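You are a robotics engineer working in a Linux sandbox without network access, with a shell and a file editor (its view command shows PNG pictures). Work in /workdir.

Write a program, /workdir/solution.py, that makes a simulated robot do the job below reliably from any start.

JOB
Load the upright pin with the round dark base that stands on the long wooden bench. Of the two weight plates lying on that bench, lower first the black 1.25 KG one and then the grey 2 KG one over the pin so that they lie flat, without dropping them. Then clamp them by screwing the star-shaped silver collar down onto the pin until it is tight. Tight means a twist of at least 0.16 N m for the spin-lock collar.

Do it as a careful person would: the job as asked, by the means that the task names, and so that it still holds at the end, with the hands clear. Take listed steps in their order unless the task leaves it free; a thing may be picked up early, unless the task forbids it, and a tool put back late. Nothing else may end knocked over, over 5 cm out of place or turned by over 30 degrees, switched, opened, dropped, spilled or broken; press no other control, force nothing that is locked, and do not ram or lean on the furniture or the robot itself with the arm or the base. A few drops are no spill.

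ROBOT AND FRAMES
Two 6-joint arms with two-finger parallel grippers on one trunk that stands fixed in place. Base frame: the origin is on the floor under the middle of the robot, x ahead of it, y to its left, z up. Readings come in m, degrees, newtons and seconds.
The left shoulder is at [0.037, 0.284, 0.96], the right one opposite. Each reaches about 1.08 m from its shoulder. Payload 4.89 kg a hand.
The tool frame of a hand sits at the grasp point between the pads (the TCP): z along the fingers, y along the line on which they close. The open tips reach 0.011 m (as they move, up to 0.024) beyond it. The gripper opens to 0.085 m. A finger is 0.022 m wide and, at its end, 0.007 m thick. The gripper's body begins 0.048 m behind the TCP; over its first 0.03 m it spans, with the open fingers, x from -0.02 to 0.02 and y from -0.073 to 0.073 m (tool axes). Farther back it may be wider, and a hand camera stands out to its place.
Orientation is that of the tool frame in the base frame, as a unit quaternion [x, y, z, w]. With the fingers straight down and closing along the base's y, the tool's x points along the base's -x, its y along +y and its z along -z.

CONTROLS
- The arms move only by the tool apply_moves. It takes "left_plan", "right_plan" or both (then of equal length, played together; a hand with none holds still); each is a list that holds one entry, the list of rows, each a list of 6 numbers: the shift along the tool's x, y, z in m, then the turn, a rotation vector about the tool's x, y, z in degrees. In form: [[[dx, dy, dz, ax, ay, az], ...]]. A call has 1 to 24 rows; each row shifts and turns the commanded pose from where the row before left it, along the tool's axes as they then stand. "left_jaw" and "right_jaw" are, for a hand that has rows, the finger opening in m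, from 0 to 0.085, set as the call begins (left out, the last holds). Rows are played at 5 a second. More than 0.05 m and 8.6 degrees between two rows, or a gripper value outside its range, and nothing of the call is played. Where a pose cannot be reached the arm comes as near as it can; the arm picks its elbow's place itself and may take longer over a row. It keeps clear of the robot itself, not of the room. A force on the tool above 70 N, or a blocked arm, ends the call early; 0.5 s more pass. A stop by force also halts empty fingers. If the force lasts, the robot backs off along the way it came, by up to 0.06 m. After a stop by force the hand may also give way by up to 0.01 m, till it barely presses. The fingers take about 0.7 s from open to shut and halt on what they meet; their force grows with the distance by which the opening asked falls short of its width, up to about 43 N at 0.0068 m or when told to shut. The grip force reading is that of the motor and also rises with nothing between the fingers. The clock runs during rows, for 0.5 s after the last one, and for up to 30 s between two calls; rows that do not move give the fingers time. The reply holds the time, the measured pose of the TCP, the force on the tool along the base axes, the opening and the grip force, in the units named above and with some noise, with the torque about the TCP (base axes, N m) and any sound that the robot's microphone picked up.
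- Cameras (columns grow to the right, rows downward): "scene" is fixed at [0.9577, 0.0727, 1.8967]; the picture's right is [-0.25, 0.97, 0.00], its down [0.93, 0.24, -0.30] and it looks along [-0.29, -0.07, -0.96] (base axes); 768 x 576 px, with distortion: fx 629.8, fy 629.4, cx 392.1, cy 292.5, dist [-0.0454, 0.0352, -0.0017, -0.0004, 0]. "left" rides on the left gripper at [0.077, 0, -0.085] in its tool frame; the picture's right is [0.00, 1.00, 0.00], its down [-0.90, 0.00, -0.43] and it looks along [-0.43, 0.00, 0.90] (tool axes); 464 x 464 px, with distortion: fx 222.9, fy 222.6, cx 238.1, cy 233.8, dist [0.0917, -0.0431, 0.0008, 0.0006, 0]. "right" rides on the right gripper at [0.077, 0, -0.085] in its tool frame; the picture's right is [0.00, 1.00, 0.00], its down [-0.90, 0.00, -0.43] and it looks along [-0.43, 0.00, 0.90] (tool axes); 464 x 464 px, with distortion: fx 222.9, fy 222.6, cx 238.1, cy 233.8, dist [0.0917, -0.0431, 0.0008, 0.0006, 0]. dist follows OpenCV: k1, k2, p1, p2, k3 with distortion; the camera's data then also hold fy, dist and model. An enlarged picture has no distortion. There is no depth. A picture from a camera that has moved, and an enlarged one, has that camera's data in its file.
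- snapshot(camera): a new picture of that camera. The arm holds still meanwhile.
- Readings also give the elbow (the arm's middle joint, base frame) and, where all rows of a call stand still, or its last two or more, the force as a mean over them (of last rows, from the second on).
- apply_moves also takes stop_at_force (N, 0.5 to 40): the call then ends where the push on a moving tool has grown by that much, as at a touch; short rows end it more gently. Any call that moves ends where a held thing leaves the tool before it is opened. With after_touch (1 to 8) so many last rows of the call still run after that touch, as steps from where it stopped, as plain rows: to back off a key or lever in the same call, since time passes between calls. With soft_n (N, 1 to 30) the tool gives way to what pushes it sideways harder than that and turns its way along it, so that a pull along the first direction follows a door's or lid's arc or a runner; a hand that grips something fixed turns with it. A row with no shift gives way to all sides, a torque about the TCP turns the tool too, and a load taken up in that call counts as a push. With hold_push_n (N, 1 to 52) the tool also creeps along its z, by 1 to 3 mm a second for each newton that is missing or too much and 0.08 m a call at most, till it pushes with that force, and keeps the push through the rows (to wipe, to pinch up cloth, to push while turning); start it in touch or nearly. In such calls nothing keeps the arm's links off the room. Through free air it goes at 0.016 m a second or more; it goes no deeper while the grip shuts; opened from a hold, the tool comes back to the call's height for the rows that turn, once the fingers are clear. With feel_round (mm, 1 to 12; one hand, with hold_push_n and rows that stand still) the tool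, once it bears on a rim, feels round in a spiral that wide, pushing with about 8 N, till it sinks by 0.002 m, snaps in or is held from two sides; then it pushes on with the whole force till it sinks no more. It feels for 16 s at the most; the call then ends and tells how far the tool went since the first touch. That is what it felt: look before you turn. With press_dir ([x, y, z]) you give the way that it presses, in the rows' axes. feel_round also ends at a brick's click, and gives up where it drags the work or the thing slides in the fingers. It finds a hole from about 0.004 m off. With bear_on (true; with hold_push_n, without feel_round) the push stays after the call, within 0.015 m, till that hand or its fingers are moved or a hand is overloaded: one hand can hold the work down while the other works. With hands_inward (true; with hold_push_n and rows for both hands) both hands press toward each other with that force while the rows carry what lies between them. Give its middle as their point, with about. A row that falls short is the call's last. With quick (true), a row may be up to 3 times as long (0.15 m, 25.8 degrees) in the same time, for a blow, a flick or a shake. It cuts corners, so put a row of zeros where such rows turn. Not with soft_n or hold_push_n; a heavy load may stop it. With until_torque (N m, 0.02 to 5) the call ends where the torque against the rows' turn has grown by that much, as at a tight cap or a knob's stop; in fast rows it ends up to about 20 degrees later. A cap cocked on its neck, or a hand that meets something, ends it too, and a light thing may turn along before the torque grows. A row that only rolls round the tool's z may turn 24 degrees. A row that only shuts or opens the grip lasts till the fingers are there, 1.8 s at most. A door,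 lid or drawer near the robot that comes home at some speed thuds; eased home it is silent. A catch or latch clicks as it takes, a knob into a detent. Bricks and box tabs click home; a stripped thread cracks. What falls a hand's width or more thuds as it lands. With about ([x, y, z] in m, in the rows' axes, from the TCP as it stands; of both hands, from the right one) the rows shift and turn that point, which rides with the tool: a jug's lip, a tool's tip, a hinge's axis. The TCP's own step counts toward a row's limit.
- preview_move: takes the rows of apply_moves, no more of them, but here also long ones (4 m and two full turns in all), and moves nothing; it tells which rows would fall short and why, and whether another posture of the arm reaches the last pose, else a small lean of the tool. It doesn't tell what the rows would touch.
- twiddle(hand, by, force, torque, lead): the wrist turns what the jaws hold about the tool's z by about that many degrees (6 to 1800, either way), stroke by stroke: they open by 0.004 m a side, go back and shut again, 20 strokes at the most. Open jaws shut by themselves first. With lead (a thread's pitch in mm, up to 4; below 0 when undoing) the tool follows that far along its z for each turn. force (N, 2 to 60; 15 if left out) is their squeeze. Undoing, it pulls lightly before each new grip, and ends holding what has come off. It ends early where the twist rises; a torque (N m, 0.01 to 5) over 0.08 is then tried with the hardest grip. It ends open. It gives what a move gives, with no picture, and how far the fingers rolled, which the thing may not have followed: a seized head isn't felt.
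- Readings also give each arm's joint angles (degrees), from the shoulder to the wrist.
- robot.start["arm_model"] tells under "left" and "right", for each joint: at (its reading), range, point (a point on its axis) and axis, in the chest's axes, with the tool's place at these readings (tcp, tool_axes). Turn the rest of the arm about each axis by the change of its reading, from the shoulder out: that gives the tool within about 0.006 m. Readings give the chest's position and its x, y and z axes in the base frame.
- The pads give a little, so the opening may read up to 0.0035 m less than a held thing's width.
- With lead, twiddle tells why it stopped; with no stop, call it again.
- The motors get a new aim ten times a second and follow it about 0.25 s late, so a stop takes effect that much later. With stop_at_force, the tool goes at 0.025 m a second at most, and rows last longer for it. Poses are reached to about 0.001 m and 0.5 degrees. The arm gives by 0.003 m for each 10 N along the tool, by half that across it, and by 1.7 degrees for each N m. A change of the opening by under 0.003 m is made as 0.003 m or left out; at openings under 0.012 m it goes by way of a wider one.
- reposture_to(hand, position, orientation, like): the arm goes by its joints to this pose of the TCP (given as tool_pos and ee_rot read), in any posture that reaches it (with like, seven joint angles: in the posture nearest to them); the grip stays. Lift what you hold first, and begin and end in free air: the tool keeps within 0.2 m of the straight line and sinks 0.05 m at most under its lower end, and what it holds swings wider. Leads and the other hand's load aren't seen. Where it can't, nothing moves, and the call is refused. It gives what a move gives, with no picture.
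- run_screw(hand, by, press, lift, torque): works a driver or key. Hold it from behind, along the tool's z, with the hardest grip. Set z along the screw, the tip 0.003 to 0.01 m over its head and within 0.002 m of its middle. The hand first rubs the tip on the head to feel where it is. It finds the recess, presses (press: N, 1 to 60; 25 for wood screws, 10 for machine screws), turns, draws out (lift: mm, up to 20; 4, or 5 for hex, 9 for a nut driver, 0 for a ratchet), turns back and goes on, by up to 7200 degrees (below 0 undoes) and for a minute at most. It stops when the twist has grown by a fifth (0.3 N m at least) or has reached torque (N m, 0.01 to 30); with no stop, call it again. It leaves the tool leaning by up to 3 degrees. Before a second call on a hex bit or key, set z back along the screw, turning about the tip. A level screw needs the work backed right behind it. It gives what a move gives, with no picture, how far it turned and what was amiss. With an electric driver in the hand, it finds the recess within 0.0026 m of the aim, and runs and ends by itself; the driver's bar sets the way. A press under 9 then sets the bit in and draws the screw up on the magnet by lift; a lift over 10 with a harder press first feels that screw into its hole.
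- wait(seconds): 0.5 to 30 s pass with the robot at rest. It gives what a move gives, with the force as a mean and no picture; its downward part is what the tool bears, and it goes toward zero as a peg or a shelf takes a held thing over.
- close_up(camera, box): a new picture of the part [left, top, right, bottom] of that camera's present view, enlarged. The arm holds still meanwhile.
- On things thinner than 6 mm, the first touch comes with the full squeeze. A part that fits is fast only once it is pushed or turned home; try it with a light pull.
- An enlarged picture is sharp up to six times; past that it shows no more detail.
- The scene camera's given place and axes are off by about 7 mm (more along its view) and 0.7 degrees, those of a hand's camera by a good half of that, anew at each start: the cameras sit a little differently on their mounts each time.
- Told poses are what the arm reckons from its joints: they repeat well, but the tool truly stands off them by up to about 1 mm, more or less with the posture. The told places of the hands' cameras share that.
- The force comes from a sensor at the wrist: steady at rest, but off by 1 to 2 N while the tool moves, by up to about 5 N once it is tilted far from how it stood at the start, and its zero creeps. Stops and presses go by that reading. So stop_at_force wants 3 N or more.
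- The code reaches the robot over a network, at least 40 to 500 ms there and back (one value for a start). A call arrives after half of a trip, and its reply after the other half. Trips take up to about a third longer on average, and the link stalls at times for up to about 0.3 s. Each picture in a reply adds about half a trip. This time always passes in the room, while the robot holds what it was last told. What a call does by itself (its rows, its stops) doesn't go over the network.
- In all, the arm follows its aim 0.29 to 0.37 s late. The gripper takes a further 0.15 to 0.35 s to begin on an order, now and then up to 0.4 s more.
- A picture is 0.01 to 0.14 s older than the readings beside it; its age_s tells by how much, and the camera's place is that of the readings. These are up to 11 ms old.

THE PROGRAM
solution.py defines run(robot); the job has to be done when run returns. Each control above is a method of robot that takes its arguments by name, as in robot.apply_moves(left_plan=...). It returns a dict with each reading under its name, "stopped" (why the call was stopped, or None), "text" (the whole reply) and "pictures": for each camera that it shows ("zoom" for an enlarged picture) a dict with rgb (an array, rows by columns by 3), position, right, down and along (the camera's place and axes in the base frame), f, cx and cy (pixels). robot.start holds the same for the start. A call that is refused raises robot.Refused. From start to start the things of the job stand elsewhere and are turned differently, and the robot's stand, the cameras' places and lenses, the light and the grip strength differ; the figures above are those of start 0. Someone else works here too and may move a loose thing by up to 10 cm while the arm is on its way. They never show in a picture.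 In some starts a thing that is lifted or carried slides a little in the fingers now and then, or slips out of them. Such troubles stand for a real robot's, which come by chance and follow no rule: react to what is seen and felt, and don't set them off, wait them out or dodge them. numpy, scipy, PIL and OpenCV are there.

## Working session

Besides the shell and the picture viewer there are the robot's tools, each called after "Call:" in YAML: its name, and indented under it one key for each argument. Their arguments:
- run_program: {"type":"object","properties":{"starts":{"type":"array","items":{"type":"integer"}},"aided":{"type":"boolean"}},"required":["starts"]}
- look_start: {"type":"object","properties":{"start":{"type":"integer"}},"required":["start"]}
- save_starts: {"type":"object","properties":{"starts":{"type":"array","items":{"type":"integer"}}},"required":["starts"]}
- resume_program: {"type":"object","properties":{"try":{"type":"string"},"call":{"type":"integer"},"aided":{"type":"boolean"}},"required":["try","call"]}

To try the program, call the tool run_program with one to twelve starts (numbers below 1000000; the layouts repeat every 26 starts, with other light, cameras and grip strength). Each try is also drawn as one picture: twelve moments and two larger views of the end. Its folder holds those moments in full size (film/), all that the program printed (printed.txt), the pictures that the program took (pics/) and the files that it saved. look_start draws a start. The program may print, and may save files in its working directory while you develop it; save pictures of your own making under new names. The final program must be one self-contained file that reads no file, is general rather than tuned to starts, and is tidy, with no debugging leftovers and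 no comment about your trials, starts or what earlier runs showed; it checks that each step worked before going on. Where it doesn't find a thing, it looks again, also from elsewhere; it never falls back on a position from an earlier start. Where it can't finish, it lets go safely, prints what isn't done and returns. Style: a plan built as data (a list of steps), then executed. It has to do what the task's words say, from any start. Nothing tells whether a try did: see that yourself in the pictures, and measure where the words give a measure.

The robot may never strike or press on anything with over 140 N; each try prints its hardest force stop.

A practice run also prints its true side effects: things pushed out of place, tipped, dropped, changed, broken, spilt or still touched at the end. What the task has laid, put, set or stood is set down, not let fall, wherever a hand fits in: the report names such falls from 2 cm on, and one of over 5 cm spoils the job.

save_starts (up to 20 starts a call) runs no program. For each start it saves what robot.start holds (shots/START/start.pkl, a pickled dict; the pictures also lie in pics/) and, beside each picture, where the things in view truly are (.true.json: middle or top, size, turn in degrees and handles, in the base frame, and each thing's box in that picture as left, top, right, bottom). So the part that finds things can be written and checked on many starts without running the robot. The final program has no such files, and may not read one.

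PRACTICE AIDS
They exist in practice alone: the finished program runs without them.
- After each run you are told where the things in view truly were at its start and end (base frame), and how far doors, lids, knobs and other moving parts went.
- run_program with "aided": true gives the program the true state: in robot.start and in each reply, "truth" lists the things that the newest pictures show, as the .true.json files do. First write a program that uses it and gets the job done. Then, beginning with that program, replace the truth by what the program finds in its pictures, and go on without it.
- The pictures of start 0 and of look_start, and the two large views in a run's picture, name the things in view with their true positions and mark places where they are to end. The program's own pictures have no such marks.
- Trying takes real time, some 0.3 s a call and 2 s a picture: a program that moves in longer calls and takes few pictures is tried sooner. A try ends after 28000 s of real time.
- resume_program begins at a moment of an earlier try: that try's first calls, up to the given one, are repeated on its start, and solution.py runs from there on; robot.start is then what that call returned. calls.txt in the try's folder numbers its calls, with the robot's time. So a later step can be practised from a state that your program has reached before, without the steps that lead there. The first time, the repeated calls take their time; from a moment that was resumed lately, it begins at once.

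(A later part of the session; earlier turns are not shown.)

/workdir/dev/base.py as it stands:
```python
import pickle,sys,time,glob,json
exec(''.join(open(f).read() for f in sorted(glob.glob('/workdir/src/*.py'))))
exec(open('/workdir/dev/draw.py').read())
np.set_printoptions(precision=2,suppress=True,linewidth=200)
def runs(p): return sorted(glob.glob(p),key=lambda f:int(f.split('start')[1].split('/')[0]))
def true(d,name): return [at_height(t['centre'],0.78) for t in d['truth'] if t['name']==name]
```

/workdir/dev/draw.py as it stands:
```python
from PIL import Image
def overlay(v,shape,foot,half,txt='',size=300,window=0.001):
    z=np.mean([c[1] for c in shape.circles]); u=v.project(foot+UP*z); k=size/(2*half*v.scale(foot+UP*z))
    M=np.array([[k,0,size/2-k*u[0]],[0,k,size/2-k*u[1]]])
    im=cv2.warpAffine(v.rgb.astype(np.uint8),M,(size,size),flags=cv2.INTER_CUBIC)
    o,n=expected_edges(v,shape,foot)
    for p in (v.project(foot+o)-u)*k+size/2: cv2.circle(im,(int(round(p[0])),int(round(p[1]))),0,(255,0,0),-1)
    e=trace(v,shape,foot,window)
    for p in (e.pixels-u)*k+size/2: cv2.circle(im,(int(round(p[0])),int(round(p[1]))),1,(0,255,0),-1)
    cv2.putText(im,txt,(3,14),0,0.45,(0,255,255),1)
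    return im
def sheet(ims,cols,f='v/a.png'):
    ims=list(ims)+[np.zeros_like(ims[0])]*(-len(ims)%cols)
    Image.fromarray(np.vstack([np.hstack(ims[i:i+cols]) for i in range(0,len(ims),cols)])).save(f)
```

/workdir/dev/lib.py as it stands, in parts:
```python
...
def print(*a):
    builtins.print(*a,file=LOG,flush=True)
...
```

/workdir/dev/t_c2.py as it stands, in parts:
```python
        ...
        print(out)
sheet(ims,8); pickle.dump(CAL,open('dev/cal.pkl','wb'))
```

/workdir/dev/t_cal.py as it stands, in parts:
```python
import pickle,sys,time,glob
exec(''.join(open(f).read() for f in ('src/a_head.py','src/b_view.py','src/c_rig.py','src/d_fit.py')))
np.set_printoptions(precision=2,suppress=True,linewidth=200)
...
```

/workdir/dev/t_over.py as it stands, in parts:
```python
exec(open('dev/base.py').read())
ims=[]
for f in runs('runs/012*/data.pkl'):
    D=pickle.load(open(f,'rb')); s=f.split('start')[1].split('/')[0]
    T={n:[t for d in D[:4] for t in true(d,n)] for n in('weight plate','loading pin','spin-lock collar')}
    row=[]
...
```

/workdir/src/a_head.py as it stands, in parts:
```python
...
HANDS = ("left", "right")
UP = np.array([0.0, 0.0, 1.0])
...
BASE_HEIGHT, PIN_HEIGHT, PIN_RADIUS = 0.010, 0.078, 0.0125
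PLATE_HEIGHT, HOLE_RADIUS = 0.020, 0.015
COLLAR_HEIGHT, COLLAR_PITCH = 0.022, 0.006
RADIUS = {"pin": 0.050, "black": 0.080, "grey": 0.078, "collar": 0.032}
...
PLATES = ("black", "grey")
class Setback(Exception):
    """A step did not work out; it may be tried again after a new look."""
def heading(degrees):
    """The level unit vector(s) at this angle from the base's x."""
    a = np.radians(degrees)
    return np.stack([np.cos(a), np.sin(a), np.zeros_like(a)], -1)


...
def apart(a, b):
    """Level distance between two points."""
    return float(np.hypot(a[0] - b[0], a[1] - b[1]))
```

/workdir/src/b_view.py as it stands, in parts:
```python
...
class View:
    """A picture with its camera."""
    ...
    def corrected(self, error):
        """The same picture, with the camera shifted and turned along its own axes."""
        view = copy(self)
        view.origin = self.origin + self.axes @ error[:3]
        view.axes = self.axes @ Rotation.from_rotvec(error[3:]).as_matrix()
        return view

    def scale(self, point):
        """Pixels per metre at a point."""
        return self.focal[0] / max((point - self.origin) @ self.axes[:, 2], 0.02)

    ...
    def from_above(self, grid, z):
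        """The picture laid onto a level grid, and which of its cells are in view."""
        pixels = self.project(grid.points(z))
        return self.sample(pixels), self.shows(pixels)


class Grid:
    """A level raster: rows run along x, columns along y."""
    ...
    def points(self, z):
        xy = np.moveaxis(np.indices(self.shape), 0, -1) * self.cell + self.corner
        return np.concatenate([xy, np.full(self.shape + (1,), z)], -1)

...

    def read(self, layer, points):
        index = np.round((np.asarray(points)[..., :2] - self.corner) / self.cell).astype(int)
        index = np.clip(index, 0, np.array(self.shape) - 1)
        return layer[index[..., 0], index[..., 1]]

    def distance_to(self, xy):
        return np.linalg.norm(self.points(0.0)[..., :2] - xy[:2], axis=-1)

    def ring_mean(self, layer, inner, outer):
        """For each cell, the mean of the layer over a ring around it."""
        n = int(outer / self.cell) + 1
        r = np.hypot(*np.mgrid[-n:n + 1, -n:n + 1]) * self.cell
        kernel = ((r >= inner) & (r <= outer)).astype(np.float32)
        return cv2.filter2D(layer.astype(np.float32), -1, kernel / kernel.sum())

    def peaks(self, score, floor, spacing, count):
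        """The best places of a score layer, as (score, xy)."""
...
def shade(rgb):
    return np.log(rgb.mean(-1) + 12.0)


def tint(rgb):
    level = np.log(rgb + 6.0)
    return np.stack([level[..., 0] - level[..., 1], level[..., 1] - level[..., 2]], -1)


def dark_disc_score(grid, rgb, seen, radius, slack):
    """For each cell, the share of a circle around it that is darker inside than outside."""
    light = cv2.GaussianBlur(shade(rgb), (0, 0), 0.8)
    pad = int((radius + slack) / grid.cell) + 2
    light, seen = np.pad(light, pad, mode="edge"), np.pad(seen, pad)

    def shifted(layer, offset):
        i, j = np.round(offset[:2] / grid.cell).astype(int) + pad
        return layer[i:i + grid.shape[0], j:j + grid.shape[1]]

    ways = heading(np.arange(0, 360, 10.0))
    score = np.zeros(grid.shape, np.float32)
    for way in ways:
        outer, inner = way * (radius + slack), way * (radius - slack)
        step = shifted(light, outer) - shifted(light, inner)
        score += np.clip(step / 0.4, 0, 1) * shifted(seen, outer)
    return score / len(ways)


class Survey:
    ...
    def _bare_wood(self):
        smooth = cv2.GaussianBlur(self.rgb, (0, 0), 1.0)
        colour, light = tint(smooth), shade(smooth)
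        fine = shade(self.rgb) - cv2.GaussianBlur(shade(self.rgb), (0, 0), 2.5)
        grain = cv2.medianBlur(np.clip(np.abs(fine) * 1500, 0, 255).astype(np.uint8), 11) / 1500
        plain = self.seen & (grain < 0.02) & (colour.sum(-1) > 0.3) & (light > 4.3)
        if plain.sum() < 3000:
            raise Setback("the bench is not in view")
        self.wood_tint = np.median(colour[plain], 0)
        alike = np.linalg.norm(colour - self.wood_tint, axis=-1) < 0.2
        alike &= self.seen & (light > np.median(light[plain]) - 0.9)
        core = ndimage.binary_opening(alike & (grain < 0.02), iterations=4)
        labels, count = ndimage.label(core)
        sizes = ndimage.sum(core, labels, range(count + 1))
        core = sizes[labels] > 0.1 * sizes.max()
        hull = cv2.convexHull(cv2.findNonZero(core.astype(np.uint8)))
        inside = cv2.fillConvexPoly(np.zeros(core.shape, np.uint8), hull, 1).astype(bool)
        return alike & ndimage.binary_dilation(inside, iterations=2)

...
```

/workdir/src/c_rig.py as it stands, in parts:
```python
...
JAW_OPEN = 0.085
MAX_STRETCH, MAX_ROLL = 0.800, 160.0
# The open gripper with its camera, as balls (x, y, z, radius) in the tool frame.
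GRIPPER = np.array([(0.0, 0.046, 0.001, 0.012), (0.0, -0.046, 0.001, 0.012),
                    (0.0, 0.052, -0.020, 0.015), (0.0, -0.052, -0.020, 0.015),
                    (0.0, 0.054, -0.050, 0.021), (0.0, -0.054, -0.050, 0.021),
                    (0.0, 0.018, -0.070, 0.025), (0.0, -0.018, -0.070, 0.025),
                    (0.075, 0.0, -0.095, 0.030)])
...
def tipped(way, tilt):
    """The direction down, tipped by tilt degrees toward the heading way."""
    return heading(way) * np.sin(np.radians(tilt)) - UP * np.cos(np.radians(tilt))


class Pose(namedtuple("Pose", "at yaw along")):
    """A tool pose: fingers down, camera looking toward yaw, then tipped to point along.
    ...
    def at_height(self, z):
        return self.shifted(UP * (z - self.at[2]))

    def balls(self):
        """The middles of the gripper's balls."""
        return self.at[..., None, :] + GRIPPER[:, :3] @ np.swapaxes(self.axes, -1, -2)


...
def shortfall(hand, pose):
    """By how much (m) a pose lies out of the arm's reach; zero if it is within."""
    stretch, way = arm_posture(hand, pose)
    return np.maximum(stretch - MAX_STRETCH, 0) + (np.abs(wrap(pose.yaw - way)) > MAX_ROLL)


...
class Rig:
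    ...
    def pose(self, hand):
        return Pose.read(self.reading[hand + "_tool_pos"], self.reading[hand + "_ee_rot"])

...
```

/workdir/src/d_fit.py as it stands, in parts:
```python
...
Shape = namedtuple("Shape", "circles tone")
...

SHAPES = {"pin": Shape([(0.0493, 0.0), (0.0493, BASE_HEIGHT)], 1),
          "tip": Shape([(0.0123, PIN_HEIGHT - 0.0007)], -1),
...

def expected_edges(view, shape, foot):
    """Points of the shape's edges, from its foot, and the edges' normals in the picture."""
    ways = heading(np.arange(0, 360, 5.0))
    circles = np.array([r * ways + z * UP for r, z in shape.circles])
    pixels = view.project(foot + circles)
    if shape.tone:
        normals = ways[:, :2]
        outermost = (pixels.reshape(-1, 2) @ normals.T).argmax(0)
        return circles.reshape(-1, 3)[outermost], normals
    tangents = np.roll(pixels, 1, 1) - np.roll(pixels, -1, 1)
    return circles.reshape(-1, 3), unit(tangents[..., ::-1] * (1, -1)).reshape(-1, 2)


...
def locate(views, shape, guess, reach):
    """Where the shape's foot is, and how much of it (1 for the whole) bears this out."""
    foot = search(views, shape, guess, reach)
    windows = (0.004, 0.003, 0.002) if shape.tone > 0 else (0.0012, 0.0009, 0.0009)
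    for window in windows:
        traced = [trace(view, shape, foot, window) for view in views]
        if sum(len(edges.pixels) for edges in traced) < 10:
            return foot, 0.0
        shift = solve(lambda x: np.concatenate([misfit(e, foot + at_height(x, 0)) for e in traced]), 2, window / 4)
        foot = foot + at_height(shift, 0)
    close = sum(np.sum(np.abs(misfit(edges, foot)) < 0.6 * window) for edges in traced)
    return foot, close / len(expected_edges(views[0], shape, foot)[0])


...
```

View /workdir/v/a.png

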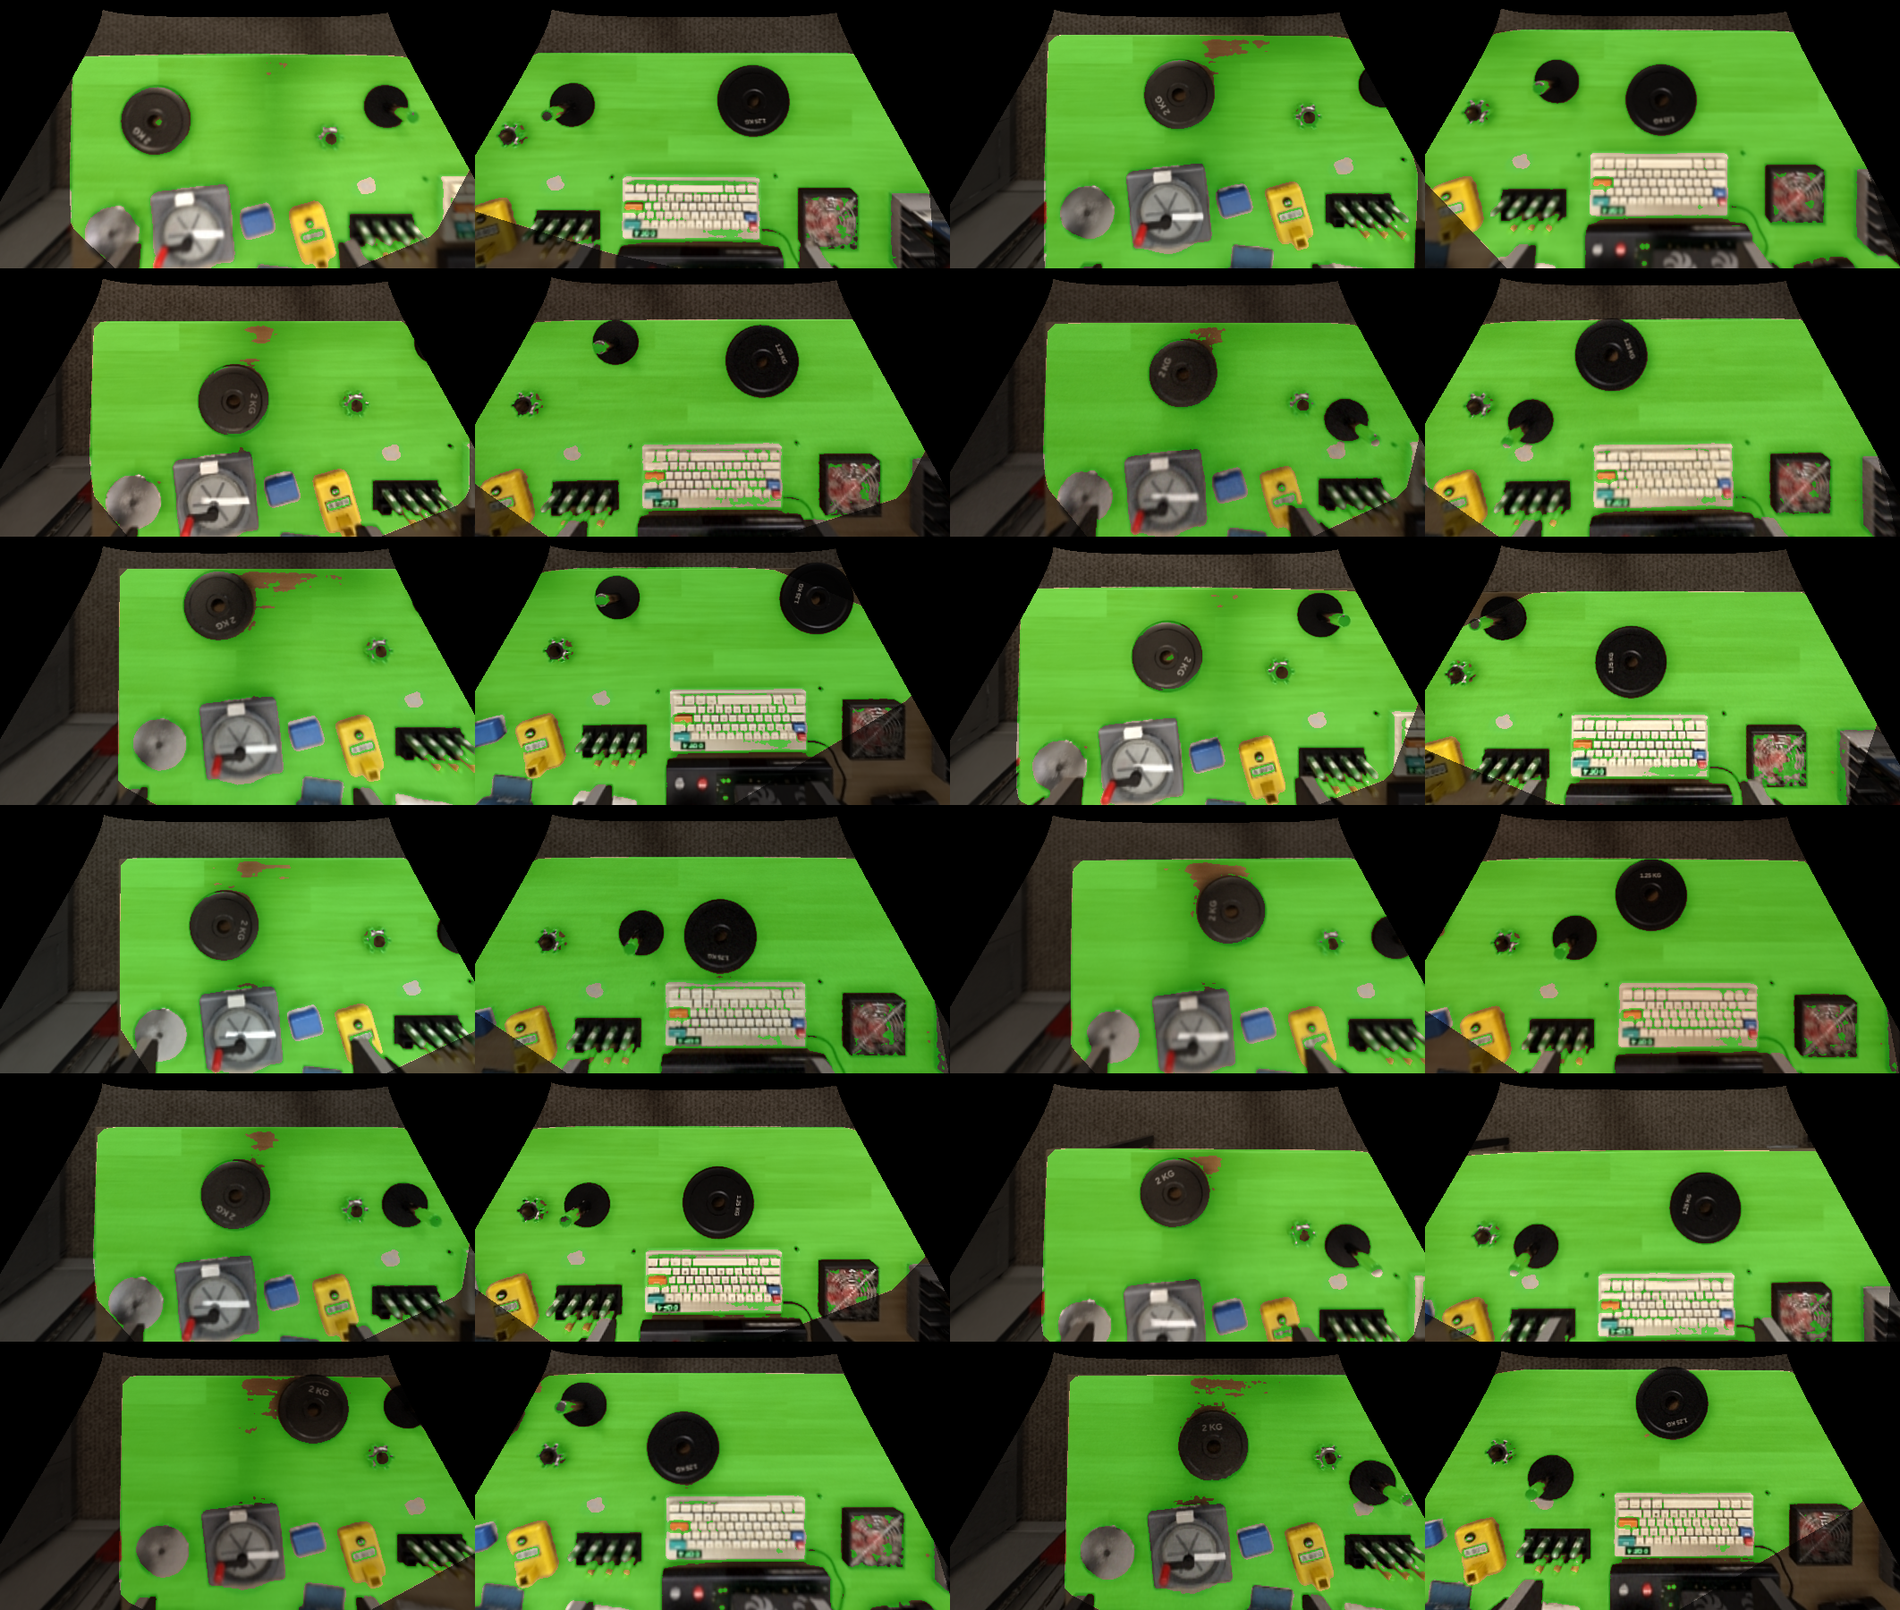

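```bash
cd /workdir; python3 - <<'E'
s=open('src/b_view.py').read()
s=s[:s.index('def dark_disc_score')].rstrip()+'\n'
open('src/b_view.py','w').write(s)
s=open('src/d_fit.py').read()
a=s.index('SHAPES = {'); b=s.index('def expected_edges')
s=s[:a]+'''TIP = Shape([(0.0123, PIN_HEIGHT - 0.0007)], -1)
COLLAR = Shape([(0.0134, COLLAR_HEIGHT), (0.0196, COLLAR_HEIGHT)], 0)
BASE = Shape([(RADIUS["pin"] - 0.0005, 0.0), (RADIUS["pin"] - 0.0005, BASE_HEIGHT)], 1)


def plate_shape(name, lift=0.0):
    return Shape([(RADIUS[name] - inset, lift + share * PLATE_HEIGHT)
                  for inset, share in ((0.0022, 0.07), (0.0002, 0.5), (0.0022, 0.93))], 1)


def seat_height(count):
    """How high over the bench the next thing comes to lie on a pin with so many plates."""
    return BASE_HEIGHT + count * PLATE_HEIGHT


def stack_shape(count):
    """The outline of the pin with so many plates on it."""
    plates = [plate_shape(name, seat_height(i)) for i, name in enumerate(PLATES[:count])]
    return Shape([circle for shape in plates or [BASE] for circle in shape.circles], 1)


'''+s[b:]
s=s.replace('''    windows = (0.004, 0.003, 0.002) if shape.tone > 0 else (0.0012, 0.0009, 0.0009)
    for window in windows:
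''','''    windows = (0.004, 0.003, 0.002) if shape.tone > 0 else (0.0012, 0.0009, 0.0009)
    for window in np.maximum(windows, 2.1 / views[0].scale(foot)):
''')
open('src/d_fit.py','w').write(s)
E
cat > src/e_room.py <<'E'


# ---------------------------------------------------------------- the bench

MAP = Grid((0.85, 0.0), np.array([0.38, 0.86]), 0.002)
Sighting = namedtuple("Sighting", "merit foot brightness")


def distinct(sightings):
    """The best sighting of each place, best first."""
    kept = []
    for sighting in sorted(sightings, key=lambda s: -s.merit):
        if all(apart(sighting.foot, other.foot) > 0.04 for other in kept):
            kept.append(sighting)
    return kept


class Survey:
    """What a picture from high up shows of the bench: bare wood, and things that lie on it."""

    def __init__(self, view, bench):
        self.view, self.bench = view, bench
        self.rgb, self.seen = view.from_above(MAP, bench)
        self.light = shade(self.rgb)
        self.sharp = ndimage.gaussian_gradient_magnitude(self.light, 0.8) > 0.05
        self.wood = self._bare_wood()
        self.plates = self._discs(plate_shape("grey"), RADIUS["grey"])
        self.bases = self._discs(BASE, RADIUS["pin"])
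        self.collars = self._glints()

    def _bare_wood(self):
        smooth = cv2.GaussianBlur(self.rgb, (0, 0), 1.0)
        colour, light = tint(smooth), shade(smooth)
        fine = np.abs(self.light - cv2.GaussianBlur(self.light, (0, 0), 2.5))
        even = self.seen & (cv2.medianBlur(np.clip(fine * 1500, 0, 255).astype(np.uint8), 11) < 30)
        plain = even & (colour.sum(-1) > 0.3) & (light > 4.3)
        if plain.sum() < 3000:
            raise Setback("the bench is not in view")
        shadow = np.median(light[plain]) - light
        alike = np.linalg.norm(colour - np.median(colour[plain], 0), axis=-1) < 0.2 + 0.2 * np.maximum(shadow, 0)
        alike &= self.seen & (shadow < 0.9)
        core = ndimage.binary_opening(alike & even, iterations=4)
        labels, count = ndimage.label(core)
        sizes = ndimage.sum(core, labels, range(count + 1))
        return alike & ndimage.binary_dilation(hull(sizes[labels] > 0.1 * sizes.max()), iterations=2)

    def _discs(self, shape, radius):
        """Dark round things of a shape."""
        white = np.median(self.light[self.wood])
        dark = MAP.ring_mean(self.seen & (self.light < white - 0.5), 0.5 * radius, 0.9 * radius)
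        free = MAP.ring_mean(self.wood, 1.2 * radius, 1.45 * radius)
        found = []
        for _, xy in MAP.peaks(dark * np.sqrt(np.maximum(free, 0)), 0.45, 1.5 * radius, 5):
            foot, merit = locate([self.view], shape, at_height(xy, self.bench), 0.025)
            if merit > 0.7:
                face = np.abs(MAP.distance_to(foot) - 0.65 * radius) < 0.2 * radius
                found.append(Sighting(merit, foot, np.median(self.light[face]) - white))
        return found

    def _glints(self):
        """Glinting things of the collar's size that lie by themselves."""
        score = MAP.ring_mean(self.sharp, 0.008, 0.019) * MAP.ring_mean(self.sharp, 0.019, 0.029)
        score *= MAP.ring_mean(self.wood & ~self.sharp, 0.040, 0.047)
        slant = 0.6 * COLLAR_HEIGHT / (self.view.origin[2] - self.bench)
        return [Sighting(merit, at_height(xy + slant * (self.view.origin[:2] - xy), self.bench), 0.0)
                for merit, xy in MAP.peaks(score, 0.3, 0.04, 3)]

    def clutter(self, bodies):
        """The cells hidden by other things than these bodies; soft stains and shadows do not count."""
        known, eye = np.zeros(MAP.shape, np.uint8), self.view.origin
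        for body in bodies:
            spread = (eye[2] - self.bench) / (eye[2] - body.top)
            ends = (MAP.index(p)[::-1].tolist() for p in (body.at, eye + spread * (body.at - eye)))
            cv2.line(known, *ends, 1, int(2 * (spread * body.radius + 0.009) / MAP.cell))
        other = self.seen & ~self.wood & (known == 0)
        return ndimage.binary_propagation(other & self.sharp, mask=other)


Body = namedtuple("Body", "name at radius top")
MARGIN, CLUTTER_HEIGHT = 0.010, 0.06


def bodies_of(places, loaded):
    """The things as upright cylinders."""
    sizes = [(name, RADIUS[name], PLATE_HEIGHT) for name in PLATES[loaded:]]
    sizes += [("collar", RADIUS["collar"], COLLAR_HEIGHT), ("pin", PIN_RADIUS, PIN_HEIGHT),
              ("pin", RADIUS["black" if loaded else "pin"], seat_height(loaded))]
    return [Body(name, places[name], radius, places[name][2] + height)
            for name, radius, height in sizes if name in places]


class Room:
    """The free room on the bench."""

    def __init__(self, surveys, bodies):
        self.bench, self.bodies = surveys[0].bench, bodies
        top = hull(np.any([survey.wood for survey in surveys], 0))
        free = np.any([survey.seen & ~survey.clutter(bodies) for survey in surveys], 0)
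        self.inside = ndimage.distance_transform_edt(top) * MAP.cell
        self.clear = ndimage.distance_transform_edt(free | (self.inside < 0.012)) * MAP.cell

    def but(self, name, shift=None):
        """The room as it would be with a thing shifted, or gone."""
        room = copy(self)
        room.bodies = [body._replace(at=body.at + shift) if body.name == name else body
                       for body in self.bodies if body.name != name or shift is not None]
        return room

    def crowding(self, feet, radius):
        """How far (m) upright cylinders with these feet intrude into the margin round other things."""
        gap = np.where(feet[..., 2] < self.bench + CLUTTER_HEIGHT, MAP.read(self.clear, feet) - radius, 1.0)
        for body in self.bodies:
            beside = np.linalg.norm((feet - body.at)[..., :2], axis=-1) - body.radius - radius
            gap = np.where(feet[..., 2] < body.top + 0.002, np.minimum(gap, beside), gap)
        return np.maximum(MARGIN - gap, 0)

    def gripper_crowding(self, pose):
        return self.crowding(pose.balls() - GRIPPER[:, 3:] * UP, GRIPPER[:, 3]).max(-1)

    def way_crowding(self, start, ends, radius):
        """The same for a round thing that is moved straight and low; it has to end well on the bench."""
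        shares = np.linspace(0, 1, 13)[:, None, None]
        crowding = self.crowding(start + shares * (ends - start), radius)
        crowding = np.maximum(crowding[1:-1].max(0) - crowding[0], crowding[-1])
        return crowding + np.maximum(0.055 - MAP.read(self.inside, ends), 0)


# ---------------------------------------------------------------- planning

HOVER = 0.110
CLAMP_TILT, CLAMP_GAP, CLAMP_GIVE, CARRY_HEIGHT = 15.0, 0.012, 0.015, 0.086
Route = namedtuple("Route", "pin spot axis")


def clamp_poses(name, foot, axis, gap):
    """The two open hands at a plate's rim, gap (m) short of touching it, the left one toward axis."""
    tilt = np.radians(CLAMP_TILT)
    corner = 0.011 * (np.cos(tilt) + np.sin(tilt))
    radius = np.sqrt(RADIUS[name] ** 2 - (JAW_OPEN / 2) ** 2) + corner + gap
    return {hand: Pose(foot - radius * heading(yaw) + (corner + 0.003) * UP, yaw, tipped(yaw, CLAMP_TILT))
            for hand, yaw in zip(HANDS, (axis - 180.0, axis))}


def clamp_trouble(room, name, feet, axes):
    """For each foot and axis, what speaks against clamping the plate there (m; MARGIN is too much)."""
    feet, trouble = feet[:, None], 0.0
    high = feet * (1, 1, 0) + UP * (room.bench + CARRY_HEIGHT)
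    for hand in HANDS:
        trouble = np.maximum(trouble, room.gripper_crowding(clamp_poses(name, feet, axes, CLAMP_GAP)[hand]))
        for gap, lift in ((-CLAMP_GIVE, 0.0), (CLAMP_GAP, 0.01)):
            trouble = trouble + 20 * shortfall(hand, clamp_poses(name, high + lift * UP, axes, gap)[hand])
    return trouble


def plan_route(room, places, name):
    """Where the pin and the plate have to stand, with least moving, for both hands to load it."""
    pin, plate, loaded = places["pin"], places[name], PLATES.index(name)
    axes = np.arange(45.0, 136.0, 5.0)
    pins = Grid(pin, 0.18, 0.01).points(pin[2]).reshape(-1, 3)
    spots = np.vstack([plate, Grid((0.8, 0.0), np.array([0.165, 0.39]), 0.015).points(plate[2]).reshape(-1, 3)])
    pin_way, spot_way = np.linalg.norm(pins - pin, axis=-1), np.linalg.norm(spots - plate, axis=-1)
    moved, staged = pin_way > 0.001, spot_way > 0.001

    rest, seats = room.but("pin").but(name), pins + UP * seat_height(loaded)
    at_pin = moved * room.but("pin").way_crowding(pin, pins, RADIUS["black" if loaded else "pin"])
    at_pin = np.maximum(at_pin, rest.crowding(seats, RADIUS[name]))
    at_pin = np.maximum(at_pin[:, None], clamp_trouble(rest, name, seats, axes))
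    pin_costs = 40 * at_pin + (moved * (0.3 + 8 * pin_way))[:, None] + 0.0004 * np.abs(axes - 90)

    best = (np.inf, None, None)
    for i in np.argsort(pin_costs.min(1))[:40]:
        if pin_costs[i].min() < best[0]:
            rest = room.but("pin", pins[i] - pin).but(name)
            at_spot = staged * rest.way_crowding(plate, spots, RADIUS[name])
            at_spot = np.maximum(at_spot[:, None], clamp_trouble(rest, name, spots, axes))
            costs = pin_costs[i] + 40 * at_spot + (staged * (0.05 + 0.3 * spot_way))[:, None]
            j, k = np.unravel_index(costs.argmin(), costs.shape)
            if costs[j, k] < best[0]:
                best = (costs[j, k], max(at_pin[i, k], at_spot[j, k]), Route(pins[i], spots[j], axes[k]))
    if best[1] > MARGIN:
        raise Setback(f"there is no room to take the {name} plate to the pin")
    return best[2]
E
python3 - <<'E'
s=open('/workdir/src/b_view.py').read()
s=s.replace('''    def read(self, layer, points):
        index = np.round((np.asarray(points)[..., :2] - self.corner) / self.cell).astype(int)
        index = np.clip(index, 0, np.array(self.shape) - 1)
''','''    def index(self, points):
        return np.round((np.asarray(points)[..., :2] - self.corner) / self.cell).astype(int)

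    def read(self, layer, points):
        index = np.clip(self.index(points), 0, np.array(self.shape) - 1)
''')
s+='''

def hull(mask):
    corners = cv2.convexHull(cv2.findNonZero(mask.astype(np.uint8)))
    return cv2.fillConvexPoly(np.zeros(mask.shape, np.uint8), corners, 1).astype(bool)
'''
open('/workdir/src/b_view.py','w').write(s)
E
sed -i 's/MAX_STRETCH, MAX_ROLL = 0.800/MAX_STRETCH, MAX_ROLL = 0.806/' src/c_rig.py
cat > dev/t_room.py <<'E'
exec(open('dev/base.py').read())
CAL=pickle.load(open('dev/cal.pkl','rb')); ims=[]; ROOMS={}
for f in runs('runs/012*/data.pkl'):
    D=pickle.load(open(f,'rb')); s=f.split('start')[1].split('/')[0]
    T={n:[t for d in D[:4] for t in true(d,n)] for n in('weight plate','loading pin','spin-lock collar')}
    t0=time.time()
    SS=[Survey(View(d['pic']).corrected(CAL.get((s,d['hand']),np.zeros(6))),0.78) for d in D[:4]]
    t1=time.time()
    def g(k,n): return ' '.join('%.2f(%d,%.1f)'%(x.merit,min(apart(x.foot,t) for t in T[n])*1e3,x.brightness) for x in distinct([x for S in SS[:2] for x in getattr(S,k)])[:3])
    print(s,'P',g('plates','weight plate'),'|B',g('bases','loading pin'),'|C',g('collars','spin-lock collar'),'t%.1f'%((t1-t0)/4))
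    pl=sorted(T['weight plate'],key=lambda p:-p[1])
    places=dict(black=pl[0],grey=pl[-1],pin=T['loading pin'][0],collar=T['spin-lock collar'][0])
    room=Room(SS[:2],bodies_of(places,0)); ROOMS[s]=(room,dict(places))
    im=np.where(SS[0].seen[...,None],SS[0].rgb,SS[1].rgb).astype(np.uint8).copy(); im[room.clear==0]=(255,0,0); im[room.inside==0]//=3
    for k,name in enumerate(PLATES):
        t0=time.time()
        try: r=plan_route(room,places,name)
        except Setback as e: print('   ',e); break
        print('    ',name,'pin move %.0f'%(apart(r.pin,places['pin'])*1e3),'stage %.0f'%(apart(r.spot,places[name])*1e3),r.spot[:2],r.axis,'t%.1f'%(time.time()-t0))
        col=((0,255,255),(0,255,0))[k]
        for c in (r.pin,r.spot):
            cv2.circle(im,MAP.index(c)[::-1].tolist(),40,col,1)
            for p in clamp_poses(name,c,r.axis,CLAMP_GAP).values():
                for b,rad in zip(p.balls()[[0,1,8]],GRIPPER[[0,1,8],3]): cv2.circle(im,MAP.index(b)[::-1].tolist(),int(rad/.002),col,1)
        places['pin']=r.pin; room=copy(room); room.bodies=bodies_of(places,k+1)
    ims.append(im[50:310,110:750])
sheet(ims,3); pickle.dump(ROOMS,open('dev/rooms.pkl','wb'))
E
python3 dev/t_room.py
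```

```text
1 P 1.00(2,-1.9) 1.00(0,-1.2) |B 0.94(0,-1.8) |C 0.74(2,0.0) 0.46(197,0.0) 0.44(250,0.0) t0.3
     black pin move 0 stage 95 [0.76 0.33] 65.0 t0.1
     grey pin move 0 stage 204 [ 0.76 -0.32] 105.0 t0.1
2 P 1.00(1,-1.9) 1.00(0,-1.2) |B 0.79(1,-1.8) |C 0.75(3,0.0) 0.47(519,0.0) 0.44(759,0.0) t0.3
     black pin move 0 stage 42 [0.76 0.31] 75.0 t0.1
     grey pin move 0 stage 37 [ 0.74 -0.33] 105.0 t0.1
3 P 1.00(0,-1.2) 0.92(3,-1.9) |B 1.00(1,-1.7) |C 0.77(3,0.0) 0.45(758,0.0) 0.43(221,0.0) t0.3
     black pin move 0 stage 113 [0.76 0.33] 65.0 t0.1
     grey pin move 0 stage 99 [ 0.79 -0.27] 100.0 t0.1
4 P 1.00(1,-1.3) 0.71(5,-1.8) |B 0.94(2,-1.7) |C 0.73(2,0.0) 0.44(222,0.0) 0.43(663,0.0) t0.3
     black pin move 22 stage 0 [0.76 0.22] 80.0 t0.1
     grey pin move 0 stage 106 [ 0.76 -0.24] 80.0 t0.1
6 P 1.00(1,-1.2) 0.78(3,-1.9) |B 1.00(0,-1.6) |C 0.77(3,0.0) 0.43(224,0.0) 0.42(250,0.0) t0.3
     black pin move 0 stage 181 [0.7  0.38] 75.0 t0.1
     grey pin move 0 stage 95 [ 0.79 -0.3 ] 120.0 t0.1
7 P 1.00(1,-1.8) 1.00(1,-1.1) |B 0.97(0,-1.9) |C 0.77(0,0.0) 0.43(781,0.0) 0.39(879,0.0) t0.3
     black pin move 0 stage 50 [0.8  0.24] 85.0 t0.1
     grey pin move 0 stage 99 [ 0.76 -0.32] 105.0 t0.1
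8 P 1.00(1,-1.8) 1.00(1,-1.3) |B 0.97(1,-1.8) |C 0.76(3,0.0) 0.44(761,0.0) 0.43(223,0.0) t0.3
     black pin move 0 stage 110 [0.76 0.31] 75.0 t0.1
     grey pin move 0 stage 153 [ 0.74 -0.24] 75.0 t0.1
14 P 1.00(1,-1.2) 0.97(5,-1.9) |B 0.94(5,-1.8) |C 0.74(9,0.0) 0.48(227,0.0) 0.44(248,0.0) t0.3
     black pin move 0 stage 11 [0.76 0.3 ] 80.0 t0.1
     grey pin move 0 stage 20 [ 0.79 -0.23] 85.0 t0.1
18 P 1.00(2,-1.8) 1.00(1,-1.2) |B 0.96(3,-1.8) |C 0.75(3,0.0) 0.44(223,0.0) 0.39(755,0.0) t0.3
     black pin move 0 stage 131 [0.76 0.26] 95.0 t0.1
     grey pin move 0 stage 81 [ 0.79 -0.27] 100.0 t0.1
21 P 1.00(2,-1.9) 1.00(1,-1.2) |B 0.96(2,-1.7) |C 0.77(3,0.0) 0.43(785,0.0) 0.40(200,0.0) t0.3
     black pin move 78 stage 176 [0.8  0.26] 75.0 t0.3
     grey pin move 0 stage 176 [ 0.8  -0.18] 80.0 t0.1
22 P 1.00(1,-1.8) 0.96(0,-1.4) |B 0.72(0,-1.7) |C 0.76(7,0.0) 0.50(517,0.0) 0.45(784,0.0) t0.3
     black pin move 0 stage 22 [0.79 0.26] 85.0 t0.1
     grey pin move 0 stage 0 [ 0.72 -0.17] 75.0 t0.1
23 P 1.00(0,-1.3) |B 0.96(0,-1.6) |C 0.81(6,0.0) 0.43(518,0.0) 0.42(224,0.0) t0.3
     black pin move 20 stage 0 [0.71 0.35] 70.0 t0.1
     grey pin move 0 stage 104 [ 0.8  -0.17] 75.0 t0.1
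```

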